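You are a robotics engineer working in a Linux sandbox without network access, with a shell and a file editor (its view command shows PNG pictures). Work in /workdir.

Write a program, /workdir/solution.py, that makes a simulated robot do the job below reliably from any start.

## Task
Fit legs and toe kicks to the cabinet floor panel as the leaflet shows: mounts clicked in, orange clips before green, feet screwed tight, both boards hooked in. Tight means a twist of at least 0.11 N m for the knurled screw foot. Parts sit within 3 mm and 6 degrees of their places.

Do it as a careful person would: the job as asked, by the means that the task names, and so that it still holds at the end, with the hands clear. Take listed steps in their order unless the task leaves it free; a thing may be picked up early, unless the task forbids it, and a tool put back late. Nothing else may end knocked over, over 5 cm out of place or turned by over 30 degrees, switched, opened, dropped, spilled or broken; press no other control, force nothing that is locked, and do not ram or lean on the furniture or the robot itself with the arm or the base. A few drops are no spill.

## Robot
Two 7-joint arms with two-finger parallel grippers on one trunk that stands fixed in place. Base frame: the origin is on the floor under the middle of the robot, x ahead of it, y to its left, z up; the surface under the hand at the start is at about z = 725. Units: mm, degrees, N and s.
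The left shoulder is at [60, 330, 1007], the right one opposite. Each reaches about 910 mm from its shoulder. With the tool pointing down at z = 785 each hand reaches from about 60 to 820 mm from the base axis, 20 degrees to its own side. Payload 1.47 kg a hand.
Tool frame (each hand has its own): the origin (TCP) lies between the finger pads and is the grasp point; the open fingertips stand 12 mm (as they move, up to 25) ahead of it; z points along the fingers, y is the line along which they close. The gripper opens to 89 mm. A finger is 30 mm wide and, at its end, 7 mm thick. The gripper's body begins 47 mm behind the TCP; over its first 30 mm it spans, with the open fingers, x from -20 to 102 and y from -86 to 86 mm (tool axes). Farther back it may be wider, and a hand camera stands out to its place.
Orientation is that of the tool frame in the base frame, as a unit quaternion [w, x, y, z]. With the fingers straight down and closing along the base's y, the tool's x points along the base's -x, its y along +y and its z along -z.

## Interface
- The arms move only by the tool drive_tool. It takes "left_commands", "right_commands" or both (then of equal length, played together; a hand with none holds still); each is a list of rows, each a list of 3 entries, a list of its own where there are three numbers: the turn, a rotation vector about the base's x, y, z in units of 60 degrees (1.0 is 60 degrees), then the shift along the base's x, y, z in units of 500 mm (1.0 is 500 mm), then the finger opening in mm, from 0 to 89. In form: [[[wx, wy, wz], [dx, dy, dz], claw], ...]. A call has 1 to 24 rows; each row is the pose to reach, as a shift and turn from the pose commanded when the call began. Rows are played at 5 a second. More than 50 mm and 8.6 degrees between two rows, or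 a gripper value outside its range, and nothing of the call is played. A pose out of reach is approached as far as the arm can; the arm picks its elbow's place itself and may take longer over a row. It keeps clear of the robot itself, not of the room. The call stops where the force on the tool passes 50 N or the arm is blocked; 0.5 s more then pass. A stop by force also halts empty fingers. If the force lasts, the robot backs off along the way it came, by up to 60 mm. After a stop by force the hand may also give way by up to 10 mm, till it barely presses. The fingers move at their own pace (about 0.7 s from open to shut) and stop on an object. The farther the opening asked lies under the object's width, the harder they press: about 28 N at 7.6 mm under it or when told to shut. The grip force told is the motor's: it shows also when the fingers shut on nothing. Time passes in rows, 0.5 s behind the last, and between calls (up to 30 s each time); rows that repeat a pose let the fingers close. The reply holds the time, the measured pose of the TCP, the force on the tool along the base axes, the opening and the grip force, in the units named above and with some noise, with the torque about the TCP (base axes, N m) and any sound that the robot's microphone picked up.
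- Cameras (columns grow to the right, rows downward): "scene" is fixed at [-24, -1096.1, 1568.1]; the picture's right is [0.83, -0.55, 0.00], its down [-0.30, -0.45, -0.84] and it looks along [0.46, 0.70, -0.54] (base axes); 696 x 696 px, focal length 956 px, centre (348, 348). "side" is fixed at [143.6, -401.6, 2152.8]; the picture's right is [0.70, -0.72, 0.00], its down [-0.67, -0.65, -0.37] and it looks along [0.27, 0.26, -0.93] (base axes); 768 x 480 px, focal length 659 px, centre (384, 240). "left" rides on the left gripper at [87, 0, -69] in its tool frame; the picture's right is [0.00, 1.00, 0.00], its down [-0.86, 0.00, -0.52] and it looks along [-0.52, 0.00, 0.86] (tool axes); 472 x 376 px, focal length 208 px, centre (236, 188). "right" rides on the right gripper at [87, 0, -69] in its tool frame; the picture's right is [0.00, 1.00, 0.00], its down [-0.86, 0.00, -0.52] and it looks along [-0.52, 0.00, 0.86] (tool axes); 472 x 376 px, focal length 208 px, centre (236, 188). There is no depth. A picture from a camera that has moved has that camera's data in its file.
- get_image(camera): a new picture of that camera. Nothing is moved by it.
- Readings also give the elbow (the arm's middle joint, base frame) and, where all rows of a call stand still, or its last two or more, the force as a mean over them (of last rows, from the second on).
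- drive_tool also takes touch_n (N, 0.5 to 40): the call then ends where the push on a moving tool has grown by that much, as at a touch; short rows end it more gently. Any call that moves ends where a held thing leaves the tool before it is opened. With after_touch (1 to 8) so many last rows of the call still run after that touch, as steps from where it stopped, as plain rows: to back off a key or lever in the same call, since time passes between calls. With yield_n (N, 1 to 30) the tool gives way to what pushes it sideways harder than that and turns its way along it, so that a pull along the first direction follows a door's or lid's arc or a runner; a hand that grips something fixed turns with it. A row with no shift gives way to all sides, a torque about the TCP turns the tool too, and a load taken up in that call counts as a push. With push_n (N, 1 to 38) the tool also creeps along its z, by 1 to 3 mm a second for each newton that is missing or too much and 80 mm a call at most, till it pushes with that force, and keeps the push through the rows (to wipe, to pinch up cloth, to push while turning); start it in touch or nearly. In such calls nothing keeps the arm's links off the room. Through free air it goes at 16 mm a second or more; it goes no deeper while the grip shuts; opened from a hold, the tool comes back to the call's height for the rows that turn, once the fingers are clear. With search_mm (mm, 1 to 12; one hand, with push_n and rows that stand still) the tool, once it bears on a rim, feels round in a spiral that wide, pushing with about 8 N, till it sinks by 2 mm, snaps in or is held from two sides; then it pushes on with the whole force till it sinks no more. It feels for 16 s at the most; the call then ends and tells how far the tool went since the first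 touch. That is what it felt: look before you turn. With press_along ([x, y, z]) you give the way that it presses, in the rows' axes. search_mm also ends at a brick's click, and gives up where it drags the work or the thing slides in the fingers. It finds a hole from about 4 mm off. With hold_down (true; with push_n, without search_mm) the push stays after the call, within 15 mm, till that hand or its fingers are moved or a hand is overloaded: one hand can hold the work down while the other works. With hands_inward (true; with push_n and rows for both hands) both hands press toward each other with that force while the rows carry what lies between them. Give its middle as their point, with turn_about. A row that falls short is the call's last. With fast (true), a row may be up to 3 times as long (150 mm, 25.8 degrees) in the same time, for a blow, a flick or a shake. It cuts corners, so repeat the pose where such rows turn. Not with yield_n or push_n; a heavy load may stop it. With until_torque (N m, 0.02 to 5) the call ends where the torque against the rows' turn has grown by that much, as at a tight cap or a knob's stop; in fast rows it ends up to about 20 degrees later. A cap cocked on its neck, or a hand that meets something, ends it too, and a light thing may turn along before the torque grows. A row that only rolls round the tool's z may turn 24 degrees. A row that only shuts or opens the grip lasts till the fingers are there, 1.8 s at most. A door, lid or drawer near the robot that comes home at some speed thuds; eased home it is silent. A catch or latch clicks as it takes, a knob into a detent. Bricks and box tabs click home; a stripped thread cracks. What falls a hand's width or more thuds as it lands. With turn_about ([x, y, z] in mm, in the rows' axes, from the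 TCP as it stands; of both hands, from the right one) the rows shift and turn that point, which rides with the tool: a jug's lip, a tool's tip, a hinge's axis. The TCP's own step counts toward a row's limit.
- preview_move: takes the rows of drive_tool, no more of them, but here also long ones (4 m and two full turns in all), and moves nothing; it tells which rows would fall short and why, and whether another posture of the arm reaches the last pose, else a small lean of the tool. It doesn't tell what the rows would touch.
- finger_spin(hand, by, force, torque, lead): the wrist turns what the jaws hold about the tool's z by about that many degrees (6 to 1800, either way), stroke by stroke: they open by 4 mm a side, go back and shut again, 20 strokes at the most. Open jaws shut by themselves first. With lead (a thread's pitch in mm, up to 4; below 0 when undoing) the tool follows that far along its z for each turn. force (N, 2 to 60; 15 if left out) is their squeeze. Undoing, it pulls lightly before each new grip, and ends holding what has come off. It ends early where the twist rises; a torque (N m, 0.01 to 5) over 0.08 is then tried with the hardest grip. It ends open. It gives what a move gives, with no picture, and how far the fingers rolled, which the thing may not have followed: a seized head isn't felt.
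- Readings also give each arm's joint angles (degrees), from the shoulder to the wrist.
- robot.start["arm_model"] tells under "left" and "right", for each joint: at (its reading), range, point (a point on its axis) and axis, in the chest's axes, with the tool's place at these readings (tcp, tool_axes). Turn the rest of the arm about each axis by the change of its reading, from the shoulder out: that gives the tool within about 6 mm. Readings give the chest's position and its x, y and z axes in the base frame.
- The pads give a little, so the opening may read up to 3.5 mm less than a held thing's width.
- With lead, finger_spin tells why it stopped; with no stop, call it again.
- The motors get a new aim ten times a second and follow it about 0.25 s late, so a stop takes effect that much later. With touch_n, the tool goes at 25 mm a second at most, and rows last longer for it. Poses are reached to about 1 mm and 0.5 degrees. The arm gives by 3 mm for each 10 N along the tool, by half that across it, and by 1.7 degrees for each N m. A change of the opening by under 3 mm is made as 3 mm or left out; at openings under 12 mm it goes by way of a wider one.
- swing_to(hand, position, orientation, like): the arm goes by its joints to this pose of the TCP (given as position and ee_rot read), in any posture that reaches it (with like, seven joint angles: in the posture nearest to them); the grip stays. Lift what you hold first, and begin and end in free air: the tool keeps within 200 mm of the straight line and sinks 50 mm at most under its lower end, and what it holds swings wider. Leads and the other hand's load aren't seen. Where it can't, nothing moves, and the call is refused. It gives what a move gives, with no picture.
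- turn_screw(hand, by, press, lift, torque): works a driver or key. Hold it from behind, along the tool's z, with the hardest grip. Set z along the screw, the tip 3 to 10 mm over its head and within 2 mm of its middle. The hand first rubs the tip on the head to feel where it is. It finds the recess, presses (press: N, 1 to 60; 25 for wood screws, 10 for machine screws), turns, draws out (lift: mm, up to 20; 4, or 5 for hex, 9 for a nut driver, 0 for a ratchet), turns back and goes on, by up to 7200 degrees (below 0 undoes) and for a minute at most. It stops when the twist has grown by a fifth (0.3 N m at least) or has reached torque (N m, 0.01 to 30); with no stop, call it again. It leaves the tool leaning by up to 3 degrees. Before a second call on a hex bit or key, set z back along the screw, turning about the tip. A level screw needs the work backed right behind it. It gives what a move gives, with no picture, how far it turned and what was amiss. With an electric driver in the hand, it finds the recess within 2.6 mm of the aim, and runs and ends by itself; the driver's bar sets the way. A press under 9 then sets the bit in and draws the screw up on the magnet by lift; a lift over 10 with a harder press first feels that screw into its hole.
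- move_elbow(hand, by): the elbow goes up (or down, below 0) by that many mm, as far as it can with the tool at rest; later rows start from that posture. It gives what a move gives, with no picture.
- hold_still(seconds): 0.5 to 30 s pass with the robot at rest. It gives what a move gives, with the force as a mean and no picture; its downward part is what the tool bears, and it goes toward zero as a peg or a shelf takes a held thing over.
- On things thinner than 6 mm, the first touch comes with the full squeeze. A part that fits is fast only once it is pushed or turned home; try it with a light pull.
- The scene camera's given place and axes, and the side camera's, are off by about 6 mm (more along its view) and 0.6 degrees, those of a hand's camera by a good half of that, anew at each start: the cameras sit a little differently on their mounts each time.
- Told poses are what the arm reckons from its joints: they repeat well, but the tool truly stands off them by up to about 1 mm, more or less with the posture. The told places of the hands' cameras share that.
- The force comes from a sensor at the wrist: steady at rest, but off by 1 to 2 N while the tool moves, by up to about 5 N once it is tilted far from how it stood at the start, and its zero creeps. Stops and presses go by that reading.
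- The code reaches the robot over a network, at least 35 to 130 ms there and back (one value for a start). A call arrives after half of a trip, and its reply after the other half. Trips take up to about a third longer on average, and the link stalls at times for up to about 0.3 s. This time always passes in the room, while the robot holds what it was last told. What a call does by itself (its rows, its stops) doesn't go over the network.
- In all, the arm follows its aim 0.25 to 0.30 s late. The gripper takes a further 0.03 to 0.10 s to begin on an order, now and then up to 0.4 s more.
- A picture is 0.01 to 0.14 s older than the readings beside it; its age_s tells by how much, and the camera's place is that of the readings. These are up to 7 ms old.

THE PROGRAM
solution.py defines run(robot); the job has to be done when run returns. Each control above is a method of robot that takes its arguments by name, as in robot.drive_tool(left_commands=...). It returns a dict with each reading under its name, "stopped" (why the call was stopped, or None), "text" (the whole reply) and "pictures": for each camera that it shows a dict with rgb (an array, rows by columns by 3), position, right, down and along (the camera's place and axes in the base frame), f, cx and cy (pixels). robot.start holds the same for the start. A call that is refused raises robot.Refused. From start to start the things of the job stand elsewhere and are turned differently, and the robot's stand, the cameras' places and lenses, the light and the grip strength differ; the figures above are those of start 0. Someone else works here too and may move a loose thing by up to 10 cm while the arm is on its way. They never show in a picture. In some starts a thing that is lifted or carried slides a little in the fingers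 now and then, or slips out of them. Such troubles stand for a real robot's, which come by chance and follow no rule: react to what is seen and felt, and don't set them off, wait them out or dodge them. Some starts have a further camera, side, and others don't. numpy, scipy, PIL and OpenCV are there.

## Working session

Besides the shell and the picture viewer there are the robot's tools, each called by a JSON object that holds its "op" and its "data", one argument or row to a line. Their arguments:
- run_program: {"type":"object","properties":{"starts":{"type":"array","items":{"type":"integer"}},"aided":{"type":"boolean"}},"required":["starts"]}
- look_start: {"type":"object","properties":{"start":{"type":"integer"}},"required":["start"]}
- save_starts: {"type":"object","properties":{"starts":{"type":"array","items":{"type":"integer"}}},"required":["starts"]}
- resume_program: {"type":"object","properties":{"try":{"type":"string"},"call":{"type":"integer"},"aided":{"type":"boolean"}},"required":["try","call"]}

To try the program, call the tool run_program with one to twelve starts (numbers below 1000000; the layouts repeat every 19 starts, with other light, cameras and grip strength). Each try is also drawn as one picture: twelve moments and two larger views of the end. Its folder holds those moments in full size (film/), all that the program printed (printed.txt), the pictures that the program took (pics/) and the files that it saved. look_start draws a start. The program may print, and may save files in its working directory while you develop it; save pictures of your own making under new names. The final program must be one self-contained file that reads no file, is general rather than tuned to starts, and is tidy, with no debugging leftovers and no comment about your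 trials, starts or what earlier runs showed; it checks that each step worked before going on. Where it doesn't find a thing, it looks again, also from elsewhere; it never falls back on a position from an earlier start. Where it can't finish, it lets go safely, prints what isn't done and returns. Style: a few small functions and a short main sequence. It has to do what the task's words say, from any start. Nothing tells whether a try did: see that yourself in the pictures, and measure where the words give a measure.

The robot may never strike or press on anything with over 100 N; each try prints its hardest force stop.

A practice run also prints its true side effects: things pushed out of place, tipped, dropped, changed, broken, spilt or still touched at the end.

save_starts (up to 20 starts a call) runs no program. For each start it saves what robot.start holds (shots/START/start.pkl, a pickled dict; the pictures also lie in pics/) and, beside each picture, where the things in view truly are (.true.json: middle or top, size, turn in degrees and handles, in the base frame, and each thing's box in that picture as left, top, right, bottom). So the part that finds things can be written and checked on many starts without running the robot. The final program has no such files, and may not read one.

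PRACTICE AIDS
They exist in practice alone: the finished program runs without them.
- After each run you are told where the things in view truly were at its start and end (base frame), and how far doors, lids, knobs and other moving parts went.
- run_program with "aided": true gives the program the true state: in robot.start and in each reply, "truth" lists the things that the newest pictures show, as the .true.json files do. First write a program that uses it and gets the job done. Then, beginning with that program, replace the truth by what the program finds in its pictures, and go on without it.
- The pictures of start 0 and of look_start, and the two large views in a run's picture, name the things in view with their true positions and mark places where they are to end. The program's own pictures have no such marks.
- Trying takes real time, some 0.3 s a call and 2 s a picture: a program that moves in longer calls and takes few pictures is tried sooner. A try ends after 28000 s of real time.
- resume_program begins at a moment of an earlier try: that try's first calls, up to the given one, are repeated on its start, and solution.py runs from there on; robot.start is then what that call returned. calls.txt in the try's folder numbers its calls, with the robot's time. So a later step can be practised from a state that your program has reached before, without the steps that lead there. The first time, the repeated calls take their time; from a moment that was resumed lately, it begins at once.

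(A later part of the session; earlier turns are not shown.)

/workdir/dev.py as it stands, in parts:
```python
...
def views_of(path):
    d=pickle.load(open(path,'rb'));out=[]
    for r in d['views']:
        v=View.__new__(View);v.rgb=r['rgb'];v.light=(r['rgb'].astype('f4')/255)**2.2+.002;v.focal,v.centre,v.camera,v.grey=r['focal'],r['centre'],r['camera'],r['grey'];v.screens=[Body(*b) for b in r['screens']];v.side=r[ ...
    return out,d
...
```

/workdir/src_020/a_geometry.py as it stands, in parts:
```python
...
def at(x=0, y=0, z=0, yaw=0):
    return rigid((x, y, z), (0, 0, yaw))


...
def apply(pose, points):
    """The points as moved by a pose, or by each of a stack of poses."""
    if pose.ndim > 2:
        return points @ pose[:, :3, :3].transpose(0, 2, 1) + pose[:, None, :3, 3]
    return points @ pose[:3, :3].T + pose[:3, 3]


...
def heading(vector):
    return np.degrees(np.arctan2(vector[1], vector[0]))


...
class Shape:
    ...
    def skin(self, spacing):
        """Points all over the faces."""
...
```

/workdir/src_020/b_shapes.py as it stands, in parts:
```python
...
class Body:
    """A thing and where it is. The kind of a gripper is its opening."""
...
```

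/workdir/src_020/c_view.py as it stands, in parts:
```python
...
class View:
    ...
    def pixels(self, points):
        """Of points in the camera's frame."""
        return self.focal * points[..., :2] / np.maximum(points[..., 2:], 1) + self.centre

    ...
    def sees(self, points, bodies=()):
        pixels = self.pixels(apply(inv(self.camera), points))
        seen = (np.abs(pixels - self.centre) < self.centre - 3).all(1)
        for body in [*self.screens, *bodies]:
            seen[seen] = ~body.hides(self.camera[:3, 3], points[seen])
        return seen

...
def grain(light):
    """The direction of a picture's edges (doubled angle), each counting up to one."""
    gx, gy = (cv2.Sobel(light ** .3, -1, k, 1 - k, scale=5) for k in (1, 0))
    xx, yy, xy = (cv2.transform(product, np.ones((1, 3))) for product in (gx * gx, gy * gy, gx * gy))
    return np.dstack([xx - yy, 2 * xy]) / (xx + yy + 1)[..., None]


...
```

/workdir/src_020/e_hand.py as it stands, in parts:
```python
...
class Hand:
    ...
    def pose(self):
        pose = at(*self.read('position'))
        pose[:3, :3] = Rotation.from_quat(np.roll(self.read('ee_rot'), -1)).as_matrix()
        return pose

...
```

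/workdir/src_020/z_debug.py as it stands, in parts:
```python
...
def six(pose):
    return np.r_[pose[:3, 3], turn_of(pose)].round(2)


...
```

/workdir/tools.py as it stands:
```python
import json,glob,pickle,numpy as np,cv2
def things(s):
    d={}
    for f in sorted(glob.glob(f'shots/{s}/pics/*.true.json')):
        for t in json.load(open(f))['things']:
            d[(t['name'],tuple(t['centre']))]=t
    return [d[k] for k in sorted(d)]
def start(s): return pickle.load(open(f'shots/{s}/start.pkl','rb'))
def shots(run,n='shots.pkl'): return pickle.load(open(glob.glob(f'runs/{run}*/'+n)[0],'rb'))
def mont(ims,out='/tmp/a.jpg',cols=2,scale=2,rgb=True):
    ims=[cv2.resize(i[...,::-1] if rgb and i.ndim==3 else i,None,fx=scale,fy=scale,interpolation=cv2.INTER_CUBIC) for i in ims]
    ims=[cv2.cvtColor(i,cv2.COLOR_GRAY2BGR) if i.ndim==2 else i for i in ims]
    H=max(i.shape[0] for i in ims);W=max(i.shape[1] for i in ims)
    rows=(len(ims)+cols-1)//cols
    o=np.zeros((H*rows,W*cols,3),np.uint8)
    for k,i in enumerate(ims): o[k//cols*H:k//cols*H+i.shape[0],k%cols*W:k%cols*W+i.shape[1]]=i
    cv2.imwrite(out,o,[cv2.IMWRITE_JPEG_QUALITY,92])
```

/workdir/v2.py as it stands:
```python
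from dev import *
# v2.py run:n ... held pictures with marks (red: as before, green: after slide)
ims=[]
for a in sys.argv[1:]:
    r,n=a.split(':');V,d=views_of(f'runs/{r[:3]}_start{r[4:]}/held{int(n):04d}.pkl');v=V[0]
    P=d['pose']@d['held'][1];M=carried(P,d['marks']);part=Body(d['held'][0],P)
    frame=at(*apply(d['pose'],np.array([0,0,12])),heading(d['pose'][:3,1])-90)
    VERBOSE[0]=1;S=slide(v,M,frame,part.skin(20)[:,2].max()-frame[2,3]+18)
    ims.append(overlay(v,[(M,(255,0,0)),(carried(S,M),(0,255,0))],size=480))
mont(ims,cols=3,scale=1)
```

```bash
cd /workdir; for d in runs/020_*; do echo "== $d $(ls $d/held*.pkl | wc -l)"; awk '/MOVE/{k=$5" "$6} /SLID|slipped/{print k, $0}' $d/log.txt | sed 's/  */ /g' | cut -c1-100 | head -24; done
```

```text
== runs/020_start85 52
mount [576.9 78 138.8 SLID [ 0.25 0. 0.45 -0. 0.23 0. ]
leg [755.8 249 380.2 SLID [ 0.2 0.04 1.96 0. -0.04 -0. ]
leg [755.8 252 383.7 SLID [ 0.13 0.11 -1.93 -0. 0.76 -0. ]
leg [673.9 279 420.9 SLID [ 0.58 -0.1 -0.05 0. 0.28 0. ]
leg [707.1 306 456.9 SLID [ 0.23 -0.1 0.68 0. -0.12 0. ]
orange clip 338 502.9 SLID [ 0.23 0.13 0.61 -0. 0.35 0. ]
orange clip 366 544.0 SLID [-0.65 0.03 -0.23 -0. -0.09 0. ]
green clip 428 631.1 SLID [ 0.64 0.01 0.27 0. 0.16 -0. ]
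foot [ 677 1128.4 SLID [-0.37 -0.01 -0.3 -0. -0.74 0. ]
long board 886 1554.1 SLID [ 0.14 -0.03 -6.13 -0. -0.37 -0. ]
long board 889 1559.3 SLID [-0.07 -0.01 1.77 -0. -0.9 -0. ]
long board 892 1564.7 SLID [-1.81 -0.02 -1.11 -0. 3.79 -0. ]
long board 896 1570.3 SLID [ 0.14 0. 1.09 0. -2.84 0. ]
long board 899 1575.8 SLID [ 0.04 -0.04 0.94 -0. -1.67 0. ]
== runs/020_start86 56
mount [638.3 108 184.8 SLID [ 0.58 -0.1 0.07 -0. 0.04 0. ]
leg [672.2 226 346.5 SLID [ 0.23 -0.16 0.72 -0. -0.53 -0. ]
leg [672.2 229 349.3 SLID [ 4.34 0.01 -52.92 -0. -22.58 0. ]
leg [672.2 233 355.1 SLID [ -1.89 0.01 -11.88 0. 4.5 0. ]
leg [672.2 237 360.0 SLID [ 0.42 0. 0.17 0. -4.72 -0. ]
leg [672.2 240 363.8 SLID [-2.94 -0.01 -0.82 -0. 3.47 -0. ]
leg [672.2 243 367.4 SLID [-1.95 -0. -1.04 0. 3.76 0. ]
leg [672.2 246 371.1 SLID [-2.12 -0.01 1.97 0. 6.95 0. ]
leg [672.2 253 380.5 SLID [ 0.07 0.01 2.16 0. -9.9 -0. ]
leg [672.2 257 385.4 SLID [ 2.22 0.02 2.2 -0. -6.58 -0. ]
leg [672.2 260 388.7 SLID [ 0.09 0.01 0.13 -0. 0.46 -0. ]
green clip 557 872.1 SLID [-0.55 0.02 -0.33 0. -0.3 -0. ]
green clip 627 971.8 SLID [-0.01 -0.06 -0.89 -0. -0.08 0. ]
== runs/020_start87 68
mount [547.1 156 262.6 SLID [ 0.47 -0.11 0.41 0. 0.45 -0. ]
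mount [625.8 189 303.4 SLID [-0.21 0.1 -0.44 -0. -0.08 0. ]
leg [765.5 308 463.3 SLID [ 4.18 -0.01 2.44 0. -10.99 0. ]
leg [765.5 311 467.9 SLID [ 0.1 0.01 -5.89 0. 0.01 0. ]
leg [868.4 434 647.5 SLID [-0.33 0.05 -0.64 -0. 0.17 0. ]
short board 501 748.1 SLID [-0.29 0.15 -1.09 -0. -0.02 -0. ]
short board 504 751.6 SLID [ 0.05 -0.2 1.54 0. 0.22 0. ]
short board 507 754.4 SLID [ 0.09 0.14 -1.32 -0. 0.18 0. ]
long board 1028 1759.2 SLID [-0.27 0.27 -0.42 0. 0.56 -0. ]
long board 1031 1763.7 SLID [ 0.28 -0.03 -10.61 -0. 0.59 -0. ]
long board 1035 1768.9 SLID [-0.06 -0. -2.84 -0. -0.4 -0. ]
long board 1038 1773.8 SLID [-0.25 -0.01 -1.74 -0. -0.24 -0. ]
long board 1041 1779.3 SLID [ 0.49 -0. -3.81 -0. -1.57 0. ]
== runs/020_start88 67
mount [428. 128 221.3 SLID [-0.1 0.14 -0.74 0. -0.37 -0. ]
mount [569.5 190 319.2 SLID [-0.03 -0.14 -0.65 -0. -0.21 0. ]
mount [700.7 218 359.0 SLID [-0.75 -0.05 -1.02 0. 0.07 -0. ]
leg [619.5 280 449.3 SLID [-0.26 0.12 0.05 -0. -0.64 -0. ]
leg [619.5 283 455.2 SLID [ 2.1 -0.02 -6.85 0. 3.42 0. ]
leg [619.5 287 461.7 SLID [ 2.08 -0.02 0.67 -0. -3.96 -0. ]
leg [619.5 335 517.9 SLID [-1.87 -0. -0.87 0. 4.01 0. ]
orange clip 500 752.7 SLID [-0.19 0.09 -0.5 -0. -0.14 0. ]
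foot [ 891 1518.3 SLID [ 0.45 0.12 0.67 0. -0.08 0. ]
long board 987 1722.4 SLID [ 0.08 -0.05 -2.9 -0. 0.16 -0. ]
long board 993 1732.2 SLID [-0.01 -0.02 -2.26 -0. -0.67 0. ]
== runs/020_start89 59
leg [546.8 235 389.9 SLID [ 4.2 -0.01 -0.77 -0. -10.87 -0. ]
leg [652.3 394 618.8 SLID [-0.19 0.05 0.31 0. 1.09 0. ]
leg [652.3 399 624.9 SLID [-0.12 0.07 -0.4 -0. -0.35 -0. ]
leg [779.7 423 659.7 SLID [ 0.11 0.01 0.62 0. -0.04 -0. ]
leg [923. 450 698.3 SLID [-2.58 0. 0.8 -0. 6.96 -0. ]
leg [923. 453 702.8 SLID [ 0.1 0.02 0.36 -0. -0.33 -0. ]
leg [731.1 474 731.2 SLID [ 2.12 0.01 2.11 -0. -4.82 -0. ]
leg [731.1 477 735.7 SLID [ 2.02 -0.02 1.12 0. -4.81 -0. ]
leg [731.1 480 740.3 SLID [ 0.16 -0.03 -13.09 0. 0.78 -0. ]
leg [567.8 713 1167.4 SLID [-0.09 -0.1 -1.43 0. -0.58 0. ]
leg [567.8 716 1170.6 SLID [-0.15 -0.14 0.64 -0. 0.06 -0. ]
leg [567.8 723 1180.8 SLID [-0.06 -0.06 1.09 -0. -0.65 -0. ]
leg [582. 972 1633.1 SLID [-0.56 -0.01 -0.76 -0. -1.57 -0. ]
leg [582. 979 1642.8 SLID [-0.14 0.06 0.87 0. 1.17 -0. ]
== runs/020_start90 55
mount [458.8 158 246.3 SLID [ 0.47 0.1 0.63 0. 0.46 -0. ]
leg [723.2 220 332.8 SLID [-0.15 0.06 -0.51 0. 0.02 0. ]
orange clip 333 480.5 SLID [-0.18 0.25 0.65 0. -0.26 0. ]
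green clip 448 646.8 SLID [ 0.5 0.21 0.49 -0. 0.12 -0. ]
foot [ 479 695.8 SLID [-0. 0.06 -0.88 0. -0.13 -0. ]
foot [ 485 702.8 SLID [0.34 0.08 0.82 0. 0.1 0. ]
foot [ 673 1104.7 SLID [-0.18 -0.02 -0.42 -0. -0.4 -0. ]
long board 861 1491.8 SLID [-0.01 -0.17 -1.97 -0. -0.85 0. ]
== runs/020_start91 49
mount [733.5 105 192.1 SLID [-0.4 0.15 -0.6 0. -0.06 0. ]
leg [637. 249 402.3 SLID [-0.39 -0.06 -0.68 0. 0.52 -0. ]
orange clip 365 571.2 SLID [-0.34 -0.08 -0.55 0. 0.03 -0. ]
foot [ 462 722.0 SLID [ 0.29 0.11 0.71 0. -0.05 0. ]
foot [ 465 726.4 SLID [ 0.19 0.05 -0.7 0. -0.1 -0. ]
long board 841 1556.2 SLID [ 0.15 0. 1.78 -0. 0.61 0. ]
long board 844 1562.7 SLID [ 0.1 -0.05 -0.79 0. 0.09 -0. ]
long board 850 1570.0 SLID [-0.21 -0.12 -2.81 -0. -0.9 -0. ]
short board 902 1650.8 SLID [-0.04 -0.18 1.31 0. -1.09 0. ]
== runs/020_start92 67
leg [548.6 223 354.0 SLID [-0.32 0.16 -1.69 0. 0.7 0. ]
leg [838.7 250 389.6 SLID [ 4.11 -0.01 -0.25 0. -10.4 -0. ]
green clip 525 783.2 SLID [-0.6 -0.02 -0.36 -0. -0.07 -0. ]
green clip 555 829.5 SLID [ 0.35 -0.12 1.3 -0. 1.13 -0. ]
long board 978 1693.6 SLID [-0.14 -0. 1.01 -0. -0. -0. ]
long board 984 1700.0 SLID [ 0.01 0.03 1.99 0. -0.5 -0. ]
long board 987 1704.7 SLID [ 0.15 -0.04 -1.46 -0. 0.45 -0. ]
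```

```bash
cd /workdir; python3 t13.py 2>&1 | grep "SLID\|\[" | cut -c1-200; python3 v2.py 020_88:280 020_88:283 020_88:287 020_87:311 020_85:886 020_85:892 020_87:1031 020_87:1041 020_86:229
```

```text
('79', 0) mount SLID [ 0 -5 -1]0.47/0.24 [ 0 -5  0]0.49/0.22 [ 0 -6  0]0.46/0.27 [ 0 -5  0]0.48/0.26
('79', 1) mount SLID [ 0 -3  2]0.52/0.40 [ 0 -3  1]0.55/0.44
('79', 4) leg SLID [ 0 -1  0]0.45/0.36 [ 0 -1  0]0.56/0.41 [ 0 -1  0]0.52/0.37
('79', 6) leg SLID [ 0 -3  0]0.39/0.29
('80', 0) mount  [0 1 0]0.46/0.42
('80', 1) mount  [ 0 -1  0]0.47/0.41
('80', 6) leg SLID [ 0 -3  1]0.43/0.36
('80', 8) orang SLID [ 2 -3  4]0.55/0.36 [ 2 -3  4]0.50/0.34 [ 2 -3  3]0.59/0.37 [ 2 -3  3]0.58/0.39
('80', 10) green SLID [ 4 -3 12]0.44/0.28 [ 4 -3 12]0.46/0.25
('81', 0) mount  [ 0  1 -1]0.50/0.46 0.52
('81', 1) mount  [ 0 -1  0]0.43/0.40 [ 0 -1  0]0.43/0.34
('81', 2) mount  0.45 [ 0  2 -1]0.41/0.34
slide [ 0.    0.   -0.95] 0.59 0.52 !!
slide [ 2.   -7.    3.78] 0.4 0.29 !!
slide [ 2.    1.   -4.26] 0.44 0.38 !!
slide [-0. -6.  0.] 0.68 0.63 !!
slide [ 0.   -6.   -0.49] 0.46 0.15 !!
slide [-2.   -1.    3.94] 0.59 0.46 !!
slide [  0.   -11.     1.04] 0.38 0.21 !!
slide [-0.   -4.   -1.58] 0.46 0.27 !!
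slide [  4.   -53.   -22.22] 0.57 0.39 !!
```

View /tmp/a.jpg

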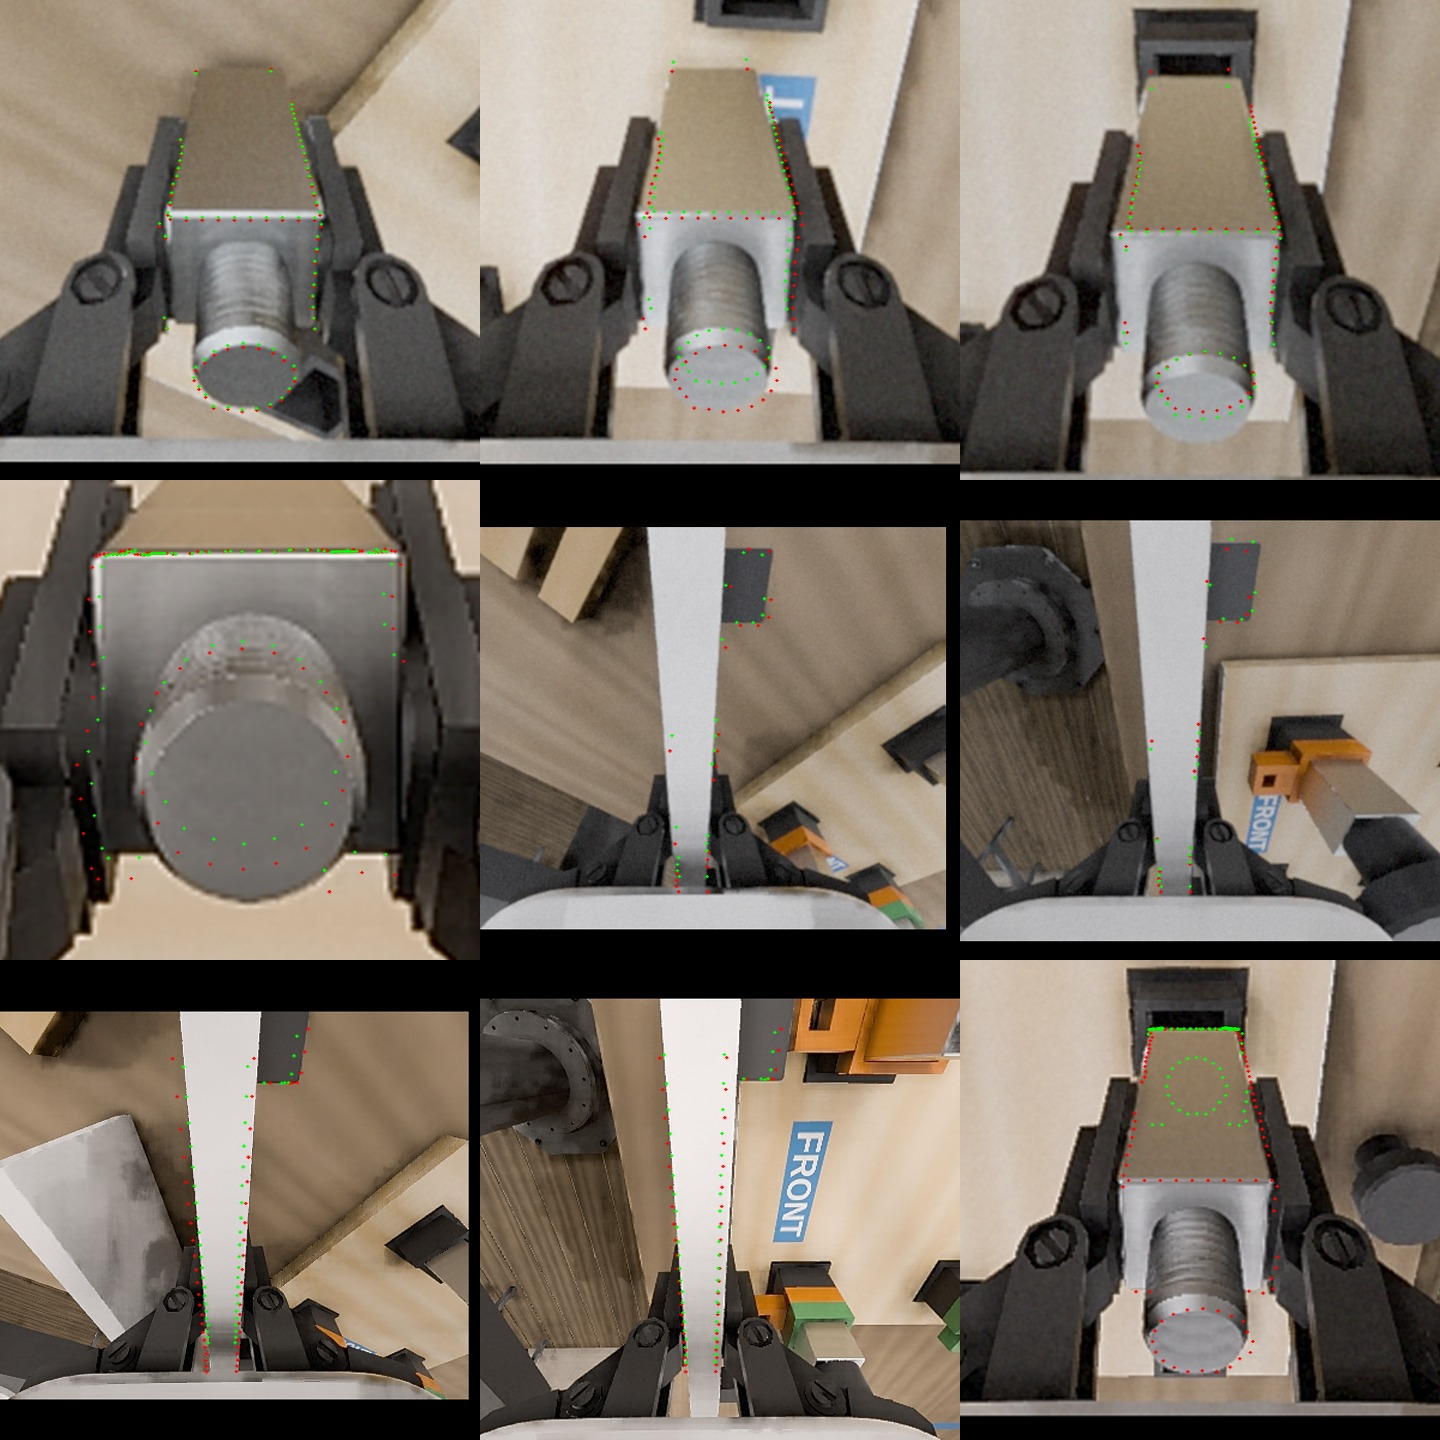

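```bash
cd /workdir; cat ed.py; cat > t19.py <<'E'
from dev import *
def entry(self, eye, points, margin):
    start, ray = (eye - self.middles) / (self.halves + margin), (points - eye)[:, None] / (self.halves + margin) + 1e-9
    near, far = -start / ray - 1 / np.abs(ray), -start / ray + 1 / np.abs(ray)
    a, b = (ray[..., :2] ** 2).sum(2), (ray * start)[..., :2].sum(2)
    root = np.sqrt(np.maximum(b * b - a * ((start[:, :2] ** 2).sum(1) - 1), 0))
    near[:, self.round, 0], far[:, self.round, 0] = ((-b - root) / a)[:, self.round], ((root - b) / a)[:, self.round]
    near = np.maximum(near.max(2), 0)
    return np.where(near < far.min(2), near, np.inf).min(1)
import os
P=dict(blur=1.,margin=1.,n=800,dil=5,thr=.5)
P.update(eval('dict('+os.environ.get('P','')+')'))
def field(view): return cv2.GaussianBlur(grain(view.light),(0,0),P['blur'])
def markings(view, body):
    g=field(view)
    rows,cols=np.nonzero(cv2.dilate(norm(g,axis=2),np.ones((P['dil'],)*2))>P['thr'])
    back=inv(body.pose)@view.camera
    eye,ahead=back[:3,3],apply(back,np.c_[(np.c_[cols,rows]-view.centre)/view.focal,np.ones(len(rows))])
    depth=entry(body.shape,eye,ahead,-.01)
    depth=np.where(np.isfinite(depth),depth,entry(body.shape,eye,ahead,P['margin']))
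    on=np.isfinite(depth)
    marks=np.c_[eye+depth[on,None]*(ahead[on]-eye),g[rows,cols][on]]
    marks=marks[view.sees(apply(body.pose,marks[:,:3]))]
    return np.random.default_rng(0).permutation(marks)[:P['n']]
def moves_of(T):
    m=np.tile(np.eye(4),(len(T),1,1));m[:,:3,:3],m[:,0,3],m[:,2,3]=Rotation.from_euler('y',T[:,2:],degrees=True).as_matrix(),T[:,0],T[:,1];return m
def misfit(view,g,part,marks,frame,T):
    px=view.pixels(apply((inv(view.camera)@frame@moves_of(T)@inv(frame)@part.pose).astype('f4'),marks[:,:3].astype('f4')))
    return ((cv2.remap(g,px.astype('f4'),None,cv2.INTER_LINEAR)-marks[:,3:].astype('f4'))**2).sum(2).mean(1)/(marks[:,3:]**2).sum(1).mean()
def slide2(view,part,marks,frame,depth):
    g=field(view);radius=norm(apply(part.pose,marks[:,:3])-frame[:3,3],axis=1).max()
    T=np.mgrid[-4:5:2,-int(depth):2,-25:26].reshape(3,-1).T*[1,1,50/max(radius,50)]
    T=T[np.abs(T[:,0])<1+np.abs(T[:,2])/3]
    c=misfit(view,g,part,marks,frame,T);c0=c[norm(T,axis=1).argmin()];t=T[c.argmin()]
    for k in .5,.2:
        T=t+k*np.mgrid[-3:4,-3:4,-3:4].reshape(3,-1).T*[1,1,50/max(radius,50)];c=misfit(view,g,part,marks,frame,T);t=T[c.argmin()]
    return t,c.min(),c0
def frame_of(pose): return at(*apply(pose,np.array([0,0,12.])),heading(pose[:3,1])-90)
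def cases(pat):
    for run in sorted(glob.glob(pat)):
        ref=None
        for f in sorted(glob.glob(run+'/h[oe]ld*.pkl'),key=lambda f:f[-8:]):
            V,d=views_of(f);v=V[0]
            if 'hold' in f: ref=(v,d);held=None;continue
            if held is None:
                held=d['held'][1];marks=markings(ref[0],Body(d['held'][0],ref[1]['pose']@held))
            yield run[-2:]+':'+str(int(f[-8:-4])),v,Body(d['held'][0],d['pose']@held),marks,frame_of(d['pose'])
if __name__=='__main__':
    out=[];t0=time.time()
    for name,v,part,marks,frame in cases(sys.argv[1]):
        t,c,c0=slide2(v,part,marks,frame,part.skin(20)[:,2].max()-frame[2,3]+18)
        out.append((name,part.kind,t,c,c0,len(marks)))
    pickle.dump(out,open(sys.argv[2],'wb'));print(len(out),time.time()-t0)
E
(python3 t19.py 'runs/020_start8[5-8]' /tmp/s1.pkl & python3 t19.py 'runs/020_start[89][9012]' /tmp/s2.pkl; wait)
cat > t20.py <<'E'
import pickle,numpy as np,sys
np.set_printoptions(suppress=True,legacy='1.25')
R=sum((pickle.load(open(f,'rb')) for f in ('/tmp/s1.pkl','/tmp/s2.pkl')),[])
for k in 'mount','leg','clip','foot','board':
    r=[x for x in R if x[1].endswith(k)];T=np.array([x[2] for x in r]);g=np.array([x[3]/x[4] for x in r])
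    print(k,len(r),'med|t|',np.median(abs(T),0).round(2),'95%',np.percentile(abs(T),95,0).round(2),'c0',np.percentile([x[4] for x in r],[5,50,95,100]).round(2),'ratio',np.percentile(g,[0,5,25,50]).round(2))
    print('   ',*[f"{x[0]}{x[2].round(1)}{x[3]:.2f}/{x[4]:.2f}".replace(' ','') if 0 else f"{x[0]}({x[2][0]:.1f},{x[2][1]:.1f},{x[2][2]:.1f}){x[3]:.2f}/{x[4]:.2f}" for x in r if x[3]/x[4]<.8 or abs(x[2]).max()>2.5])
E
python3 t20.py
```

```text
def edit(p,*pairs):
    s=open(p).read()
    for a,b in pairs:
        if isinstance(a,tuple):
            i=s.index(a[0]);j=s.index(a[1],i) if a[1] else len(s);s=s[:i]+b+s[j:]
        else:
            assert a in s,(p,a);s=s.replace(a,b)
    open(p,'w').write(s)
243 170.74153637886047
230 187.2920880317688
mount 58 med|t| [0.7 0.7 0.5] 95% [2.13 1.84 1.9 ] c0 [0.17 0.33 0.68 1.11] ratio [0.5  0.57 0.8  0.91]
    85:78(1.0,-0.2,-0.3)0.33/0.46 85:136(-0.5,0.0,0.0)0.16/0.21 86:108(2.5,-6.5,-8.0)0.54/0.60 86:164(-0.8,1.3,3.3)0.53/0.55 87:129(1.3,-1.0,-0.3)0.24/0.32 87:156(2.1,-1.1,-0.2)0.27/0.46 87:189(0.3,-0.8,-0.3)0.29/0.37 88:128(-0.2,-0.8,0.4)0.23/0.32 88:162(3.4,-2.5,-1.9)0.46/0.57 88:218(-0.8,-0.9,0.9)0.48/0.93 88:221(-1.5,-0.6,-1.9)0.58/1.11 90:158(1.2,-0.2,-0.7)0.23/0.46 90:161(1.6,-0.9,-1.9)0.39/0.66 91:105(0.0,-1.2,-0.9)0.40/0.66 92:81(2.3,-1.8,-1.9)0.33/0.45 92:131(2.1,-1.6,-1.0)0.31/0.39 92:161(1.0,-0.5,-0.3)0.27/0.35
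leg 183 med|t| [0.4  0.3  0.28] 95% [2.1  7.   7.01] c0 [0.26 0.48 0.92 1.14] ratio [0.59 0.71 0.82 0.91]
    85:249(2.0,-7.5,5.7)0.77/1.14 85:252(1.0,-7.3,6.5)0.73/1.00 85:279(1.5,-1.2,-0.1)0.51/0.68 85:306(0.5,0.7,-0.5)0.35/0.53 85:309(1.2,0.0,-0.8)0.44/0.57 86:191(-0.5,-0.3,0.4)0.26/0.34 86:223(0.8,-0.2,0.1)0.30/0.40 86:229(-0.8,-2.9,7.0)0.64/0.80 86:233(1.1,-1.4,0.5)0.61/0.77 86:240(1.1,-1.6,0.7)0.57/0.73 86:243(1.3,-1.5,0.4)0.55/0.71 86:333(0.8,1.8,2.8)0.68/0.73 86:399(0.4,0.7,-0.6)0.46/0.58 86:426(-0.1,-0.2,-0.4)0.22/0.31 87:251(0.4,0.1,-0.2)0.19/0.26 87:254(0.7,0.0,-0.4)0.28/0.39 87:325(0.3,0.2,0.4)0.34/0.48 87:335(0.3,0.0,0.2)0.30/0.40 87:344(0.3,0.4,0.0)0.32/0.41 87:348(0.5,-0.2,0.2)0.37/0.51 87:434(-0.5,-0.3,0.3)0.17/0.22 87:440(-0.7,-0.7,0.4)0.27/0.39 88:280(-0.6,0.1,-0.3)0.45/0.57 88:283(-3.8,-4.3,10.9)0.83/0.91 88:287(4.7,-12.2,9.0)0.87/0.91 88:290(5.7,-1.1,-9.4)0.80/0.95 88:295(3.7,-11.5,6.9)0.84/0.96 88:300(3.5,-11.3,7.1)0.83/0.90 88:305(-0.4,-3.2,4.4)0.82/0.92 88:310(-2.5,-37.3,-25.7)0.82/0.93 88:315(-2.2,-2.2,5.1)0.80/0.88 88:320(-3.5,-36.7,-23.3)0.89/1.06 88:325(-1.7,-39.1,-24.8)0.87/0.94 88:330(3.6,-12.0,7.9)0.84/1.01 88:335(0.0,-3.3,3.6)0.84/0.97 89:256(-0.5,-0.2,0.2)0.41/0.51 89:261(-0.7,-0.1,0.2)0.41/0.56 89:295(-0.8,-0.2,0.1)0.54/0.70 89:399(2.0,0.8,-3.6)0.69/0.71 89:423(0.5,0.3,-0.3)0.31/0.45 89:426(0.5,0.8,-0.3)0.41/0.62 89:474(-0.8,0.0,0.1)0.32/0.40 89:723(-2.1,-20.2,13.8)0.79/0.92 89:803(-1.0,1.3,-0.1)0.30/0.48 89:972(-0.6,-0.2,-0.7)0.52/0.68 90:220(-0.2,-0.3,-0.4)0.38/0.47 90:226(-1.0,-0.2,0.2)0.49/0.64 90:231(-1.3,-0.2,0.2)0.50/0.75 91:219(0.5,-0.2,0.6)0.26/0.34 91:249(-0.5,-0.7,0.6)0.26/0.44 91:252(-0.5,-0.7,0.6)0.29/0.47 92:217(0.5,0.0,0.0)0.18/0.23 92:223(-1.7,-3.5,5.0)0.66/0.89 92:226(-1.3,-0.2,0.5)0.49/0.68 92:311(-0.7,0.3,0.6)0.30/0.39
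clip 99 med|t| [0.7 1.  0.7] 95% [2.11 3.12 2.98] c0 [0.21 0.37 0.69 1.11] ratio [0.58 0.73 0.83 0.91]
    85:338(1.0,0.0,-0.2)0.28/0.37 85:366(-1.0,0.2,-0.1)0.21/0.28 85:428(1.0,0.0,0.3)0.23/0.34 85:431(2.2,-3.5,-1.9)0.22/0.37 85:434(1.3,-2.9,-2.4)0.27/0.36 86:557(-0.5,-1.5,-1.7)0.35/0.44 86:589(-0.2,-2.0,-3.6)0.26/0.33 86:595(0.0,-3.3,-1.2)0.39/0.44 86:621(-0.4,-0.4,0.1)0.27/0.34 86:627(-0.3,-1.2,-0.7)0.48/0.65 87:469(0.7,-2.4,-2.7)0.31/0.37 87:586(1.9,-2.6,-1.7)0.34/0.45 87:589(1.9,-2.6,-1.9)0.38/0.49 87:620(0.7,-4.1,-2.9)0.39/0.47 88:439(-4.1,0.9,-1.9)1.03/1.11 88:500(1.0,-1.8,-0.8)0.36/0.46 88:503(2.1,-3.1,-1.7)0.61/0.70 90:361(0.3,-2.1,-4.2)0.40/0.42 91:365(0.0,-0.8,-0.3)0.20/0.28 91:401(0.5,-3.0,-3.2)0.34/0.38 92:489(0.7,0.9,1.1)0.26/0.35 92:495(0.8,-0.1,0.2)0.24/0.31 92:525(-1.0,-0.1,0.1)0.48/0.72 92:528(2.5,-9.0,-9.8)0.46/0.76 92:555(4.8,-8.8,-9.7)0.63/0.75 92:558(2.0,-2.8,-1.8)0.59/0.64 92:563(2.2,-2.9,-3.0)0.60/0.69
foot 80 med|t| [0.65 0.5  0.5 ] 95% [1.7 1.4 1.2] c0 [0.24 0.39 0.59 0.87] ratio [0.5  0.7  0.87 0.92]
    85:580(0.5,0.0,0.3)0.23/0.29 85:583(1.4,-0.7,-0.5)0.26/0.37 85:586(1.6,-0.9,-0.3)0.35/0.48 85:677(-0.2,-0.3,0.5)0.30/0.39 87:651(1.2,-1.1,-0.6)0.31/0.42 87:745(1.0,-0.5,-1.3)0.26/0.37 88:891(1.7,-0.4,-0.5)0.47/0.87 88:894(1.3,0.2,-0.5)0.43/0.87 91:462(1.2,-0.2,-0.2)0.32/0.55 91:465(1.9,-1.4,-0.5)0.41/0.55
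board 53 med|t| [0.3  1.   0.71] 95% [ 2.08 13.38  5.58] c0 [0.2  0.74 1.13 1.47] ratio [0.5  0.56 0.71 0.78]
    85:886(-0.7,0.2,0.1)0.22/0.30 85:889(-1.0,0.5,1.2)0.47/0.65 85:892(-1.5,0.5,5.7)0.54/1.05 85:896(-1.7,-3.2,4.8)0.56/0.76 85:899(-1.8,-3.3,5.5)0.55/0.78 85:902(-2.2,-3.9,6.2)0.60/0.86 87:501(0.0,0.0,-1.9)0.30/0.40 87:507(0.2,-1.0,-0.6)0.23/0.30 87:1031(0.2,-12.0,0.6)0.67/0.89 87:1035(0.0,-15.7,0.7)0.67/0.69 87:1038(-1.3,1.2,3.0)0.61/0.78 87:1041(-1.3,1.7,3.2)0.65/0.78 88:987(0.3,-2.3,-0.3)0.57/0.79 88:990(0.2,-5.5,1.1)0.59/1.00 88:993(0.3,-6.2,0.2)0.59/0.99 88:997(0.4,-5.6,-0.0)0.60/0.99 90:861(0.8,-1.3,-1.9)0.63/0.83 90:864(0.3,-1.0,-2.5)0.63/0.86 90:867(-1.7,1.0,5.9)0.74/0.97 90:870(0.0,-2.0,-0.9)0.60/0.85 90:873(0.3,-2.5,-1.6)0.72/1.09 91:841(1.2,-1.3,-0.4)0.60/0.90 91:844(0.0,1.0,0.5)0.59/0.74 91:847(0.2,-2.8,0.4)0.63/0.91 91:850(0.5,-4.2,0.8)0.73/1.47 91:854(1.3,-3.5,-0.0)0.75/1.47 91:906(-0.5,-7.0,2.1)0.64/0.83 92:978(2.0,-11.9,2.3)0.68/0.91 92:981(0.2,-13.1,3.0)0.67/0.86 92:984(2.7,-17.0,3.0)0.70/1.20 92:987(2.4,-13.8,2.3)0.68/1.03
```

```bash
cd /workdir; cat > v5.py <<'E'
from t19 import *
# v5.py run:n : hold picture (red) against held picture (cyan), with hold marks
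ims=[]
for a in sys.argv[1:]:
    r,n=a.split(':');run=f'runs/{r[:3]}_start{r[4:]}';V,d=views_of(f'{run}/held{int(n):04d}.pkl');v=V[0]
    h=max(f for f in glob.glob(run+'/hold*.pkl') if int(f[-8:-4])<int(n));H,dh=views_of(h);h=H[0]
    g=lambda v:(255*norm(grain(v.light),axis=2)).astype('u1')
    im=np.dstack([g(h),g(v),g(v)]);ims+= [np.hstack([h.rgb[:,130:340],v.rgb[:,130:340],im[:,130:340]])]
mont(ims,cols=2,scale=1.4)
E
python3 v5.py 020_85:886 020_85:902 020_87:1031 020_92:978 020_88:990 020_91:850
```

```text
(no output)
```

View /tmp/a.jpg

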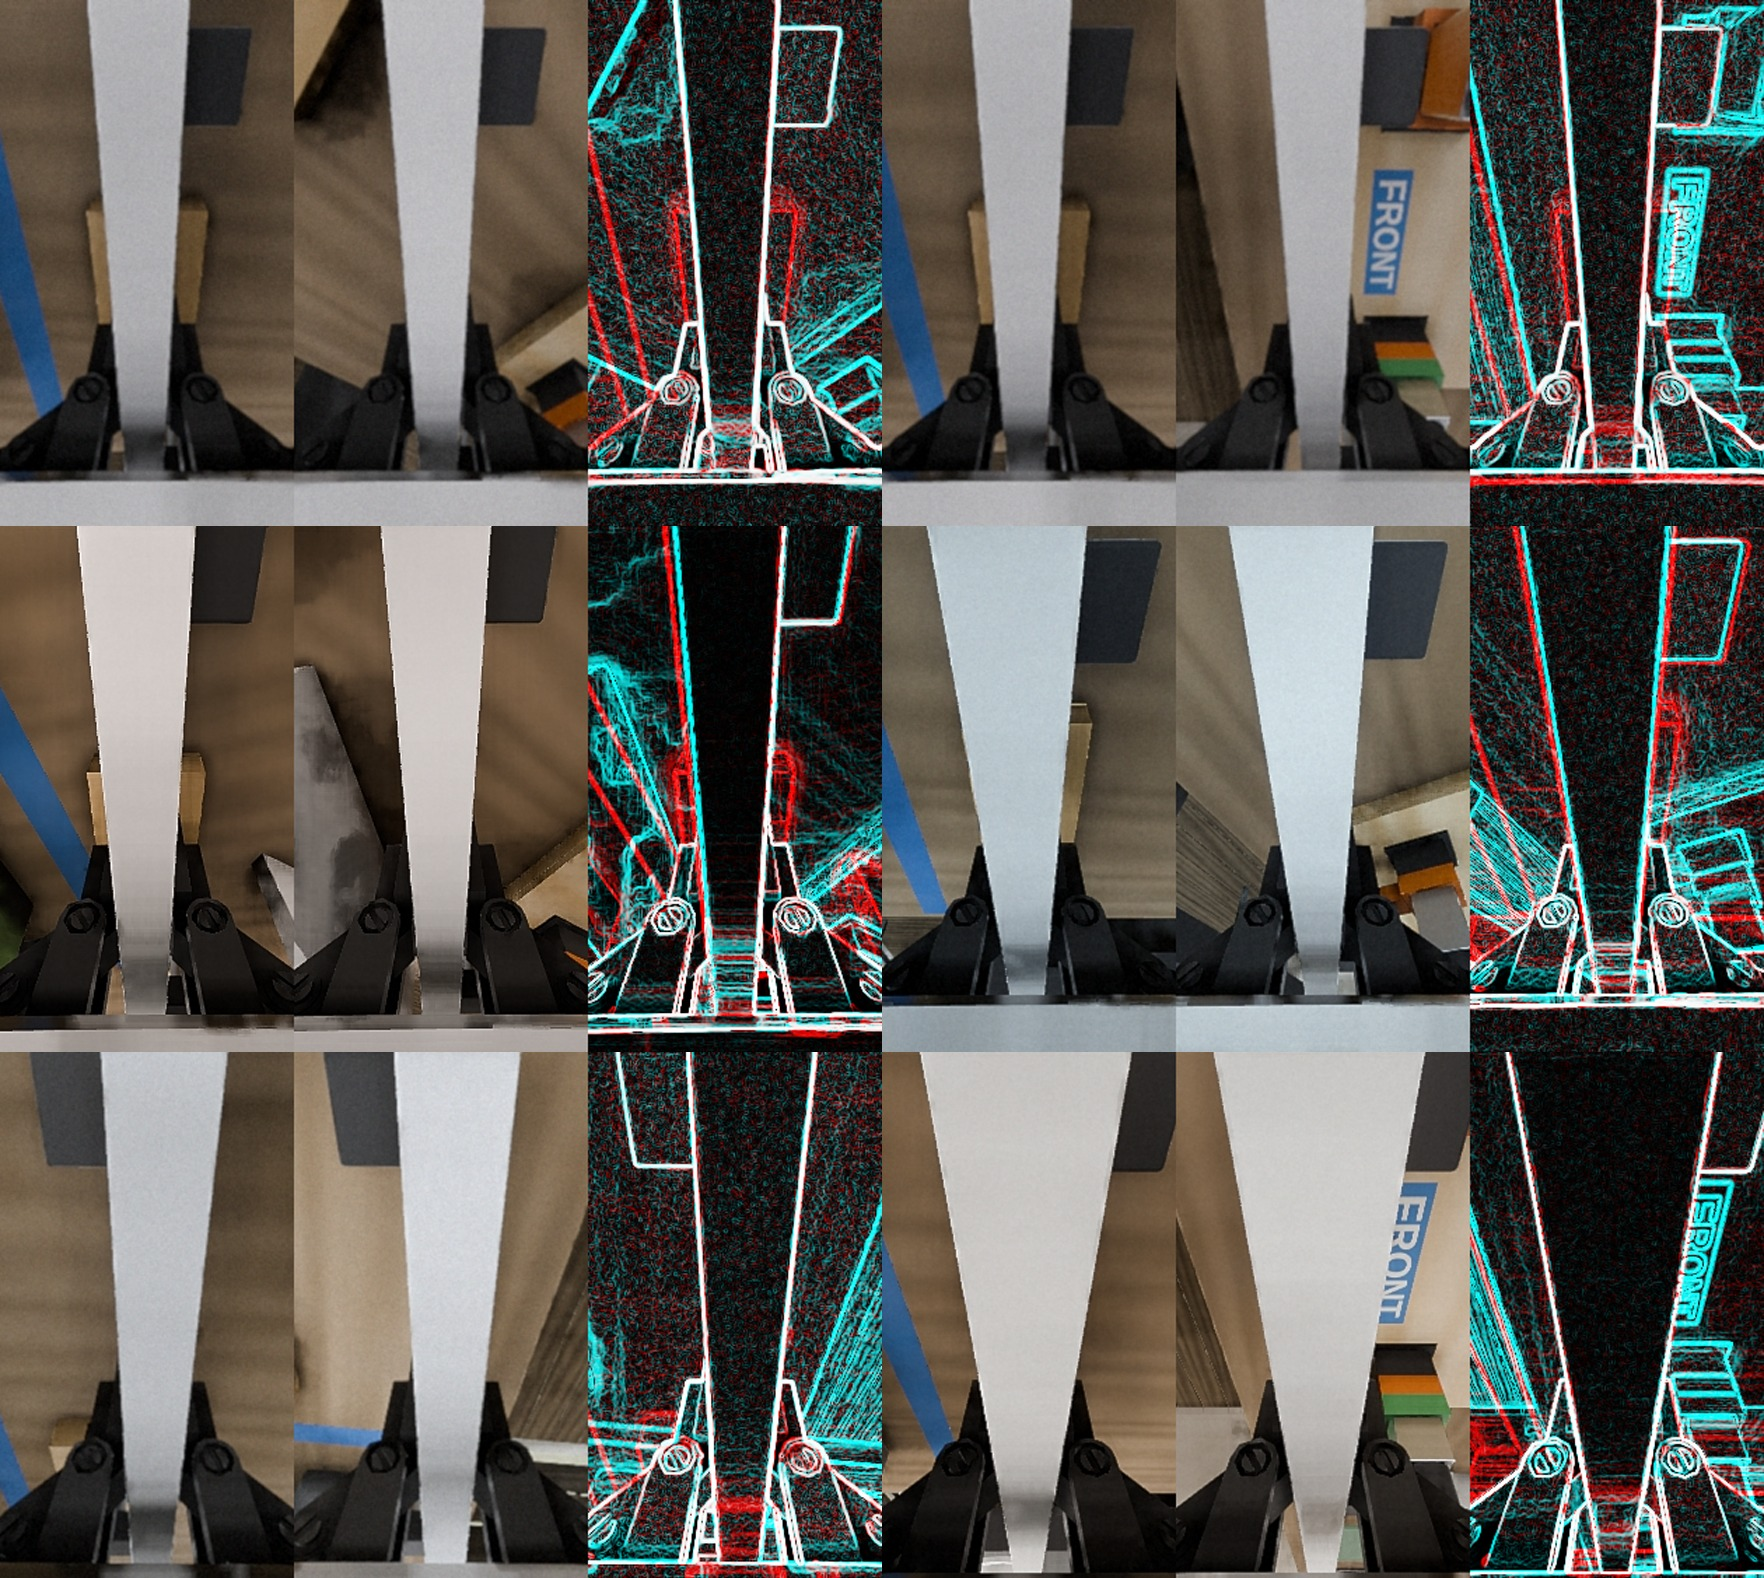

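```bash
cd /workdir; cat > t21.py <<'E'
from dev import *
for run in '85','88','91':
  for side in 'left','right':
    M=[]
    for f in sorted(glob.glob(f'runs/020_start{run}/h[oe]ld*.pkl'),key=lambda f:f[-8:]):
        d=pickle.load(open(f,'rb'));r=d['views'][0]
        if r['side']==side: M.append(inv(d['pose'])@r['camera'])
    D=np.array([six(inv(M[0])@m) for m in M]);print(run,side,len(M),D.std(0).round(2),np.abs(D-D.mean(0)).max(0).round(2))
s=start(0);print({k:v for k,v in s['pictures']['left'].items() if k!='rgb'},s['left_position'],s['left_ee_rot'])
E
python3 t21.py; head -c 1500 runs/020_start85/calls.txt; grep -n "get_image" -A12 mock.py | head -40
```

```text
85 left 20 [0.36 0.52 0.27 0.05 0.05 0.05] [0.7  1.15 0.48 0.09 0.09 0.11]
85 right 52 [0.18 0.3  0.17 0.05 0.04 0.04] [0.39 0.66 0.43 0.13 0.1  0.09]
88 left 47 [0.5  0.32 0.19 0.05 0.05 0.05] [0.95 1.07 0.44 0.12 0.12 0.14]
88 right 40 [0.23 0.26 0.16 0.04 0.07 0.07] [0.65 0.58 0.38 0.1  0.3  0.28]
91 left 19 [0.34 0.35 0.13 0.05 0.04 0.04] [0.72 0.67 0.31 0.11 0.09 0.07]
91 right 50 [0.19 0.22 0.16 0.04 0.04 0.04] [0.47 0.55 0.42 0.12 0.07 0.1 ]
{'position': array([ 399.3,  269.6, 1083.1]), 'right': array([0.002, 1.   , 0.002]), 'down': array([ 0.8562, -0.0028,  0.5166]), 'along': array([ 0.5166,  0.0007, -0.8562]), 'f': 208.1, 'cx': 236.0, 'cy': 188.0, 'age_s': 0.019} [486.5, 269.8, 1014.2] [0.0, 0.001, 1.0, 0.001]
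1 3.2 s swing_to
2 6.4 s swing_to
3 8.9 s drive_tool
4 10.0 s hold_still
5 10.1 s get_image
6 12.1 s swing_to
7 14.6 s drive_tool
8 15.6 s hold_still
9 15.7 s get_image
10 18.4 s swing_to
11 22.2 s drive_tool
12 23.2 s hold_still
13 23.3 s get_image
14 28.6 s drive_tool
15 29.7 s hold_still
16 29.8 s get_image
17 32.4 s swing_to
18 35.8 s drive_tool
19 36.9 s hold_still
20 37.0 s get_image
21 42.2 s drive_tool
22 43.3 s hold_still
23 43.4 s get_image
24 46.5 s swing_to
25 48.0 s drive_tool
26 49.0 s hold_still
27 49.1 s get_image
28 51.4 s drive_tool
29 52.5 s hold_still
30 52.5 s get_image
31 54.0 s drive_tool
32 55.0 s hold_still
33 55.1 s get_image
34 57.1 s drive_tool
35 58.2 s hold_still
36 58.3 s get_image
37 60.5 s drive_tool
38 61.6 s hold_still
39 61.7 s get_image
40 63.3 s drive_tool
41 64.4 s hold_still
42 64.5 s get_image
43 66.5 s swing_to
44 67.6 s drive_tool
45 68.7 s hold_still
46 68.8 s get_image
47 71.1 s drive_tool
48 72.2 s hold_still
49 72.2 s get_image
50 73.8 s drive_tool
51 74.9 s hold_still
52 75.0 s get_image
53 77.6 s drive_tool
54 78.7 s hold_still
55 78.8 s get_image
56 81.1 s drive_tool
57 82.2 s hold_still
58 82.3 s get_image
59 83.7 s drive_tool
60 84.8 s hold_still
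61 84.9 s get_image
62 115.0 s preview_move
63 118.7 s drive_tool
64 119.7 s hold_still
65 119.8 s get_image
66 120.7 s drive_tool
67 124.5 s drive_tool
68 125.6 s hold_still
69 125.7 s get_image
70 126.6 s drive_tool
71 129.0 s drive_tool
72 130.2 s drive_tool
73 131.3 s hold_still18:    def get_image(s,camera):
19-        C=s.cmd[camera]@rigid((87,0,-69))@np.array([[0,-.857,-.515,0],[1,0,0,0],[0,-.515,.857,0],[0,0,0,1]])
20-        return s.reply(pictures={camera:dict(rgb=np.full((376,472,3),120,'u1'),position=C[:3,3],right=C[:3,0],down=C[:3,1],along=C[:3,2],f=208,cx=236,cy=188)})
21-    def drive_tool(s,**k):
22-        json.dumps(k);more={}
23-        for h in('left','right'):
24-            rows=k.get(h+'_commands')
25-            if not rows: continue
26-            assert len(rows)<=24;f=3 if k.get('fast') else 1;w0=np.zeros(3);d0=np.zeros(3);P0=s.cmd[h]
27-            for w,d,o in rows:
28-                w,d=np.array(w)*60,np.array(d)*500
29-                assert norm(d-d0)<=50*f and norm(w-w0)<=8.6*f and 0<=o<=89,(norm(d-d0),norm(w-w0),o)
30-                w0,d0=w,d
```

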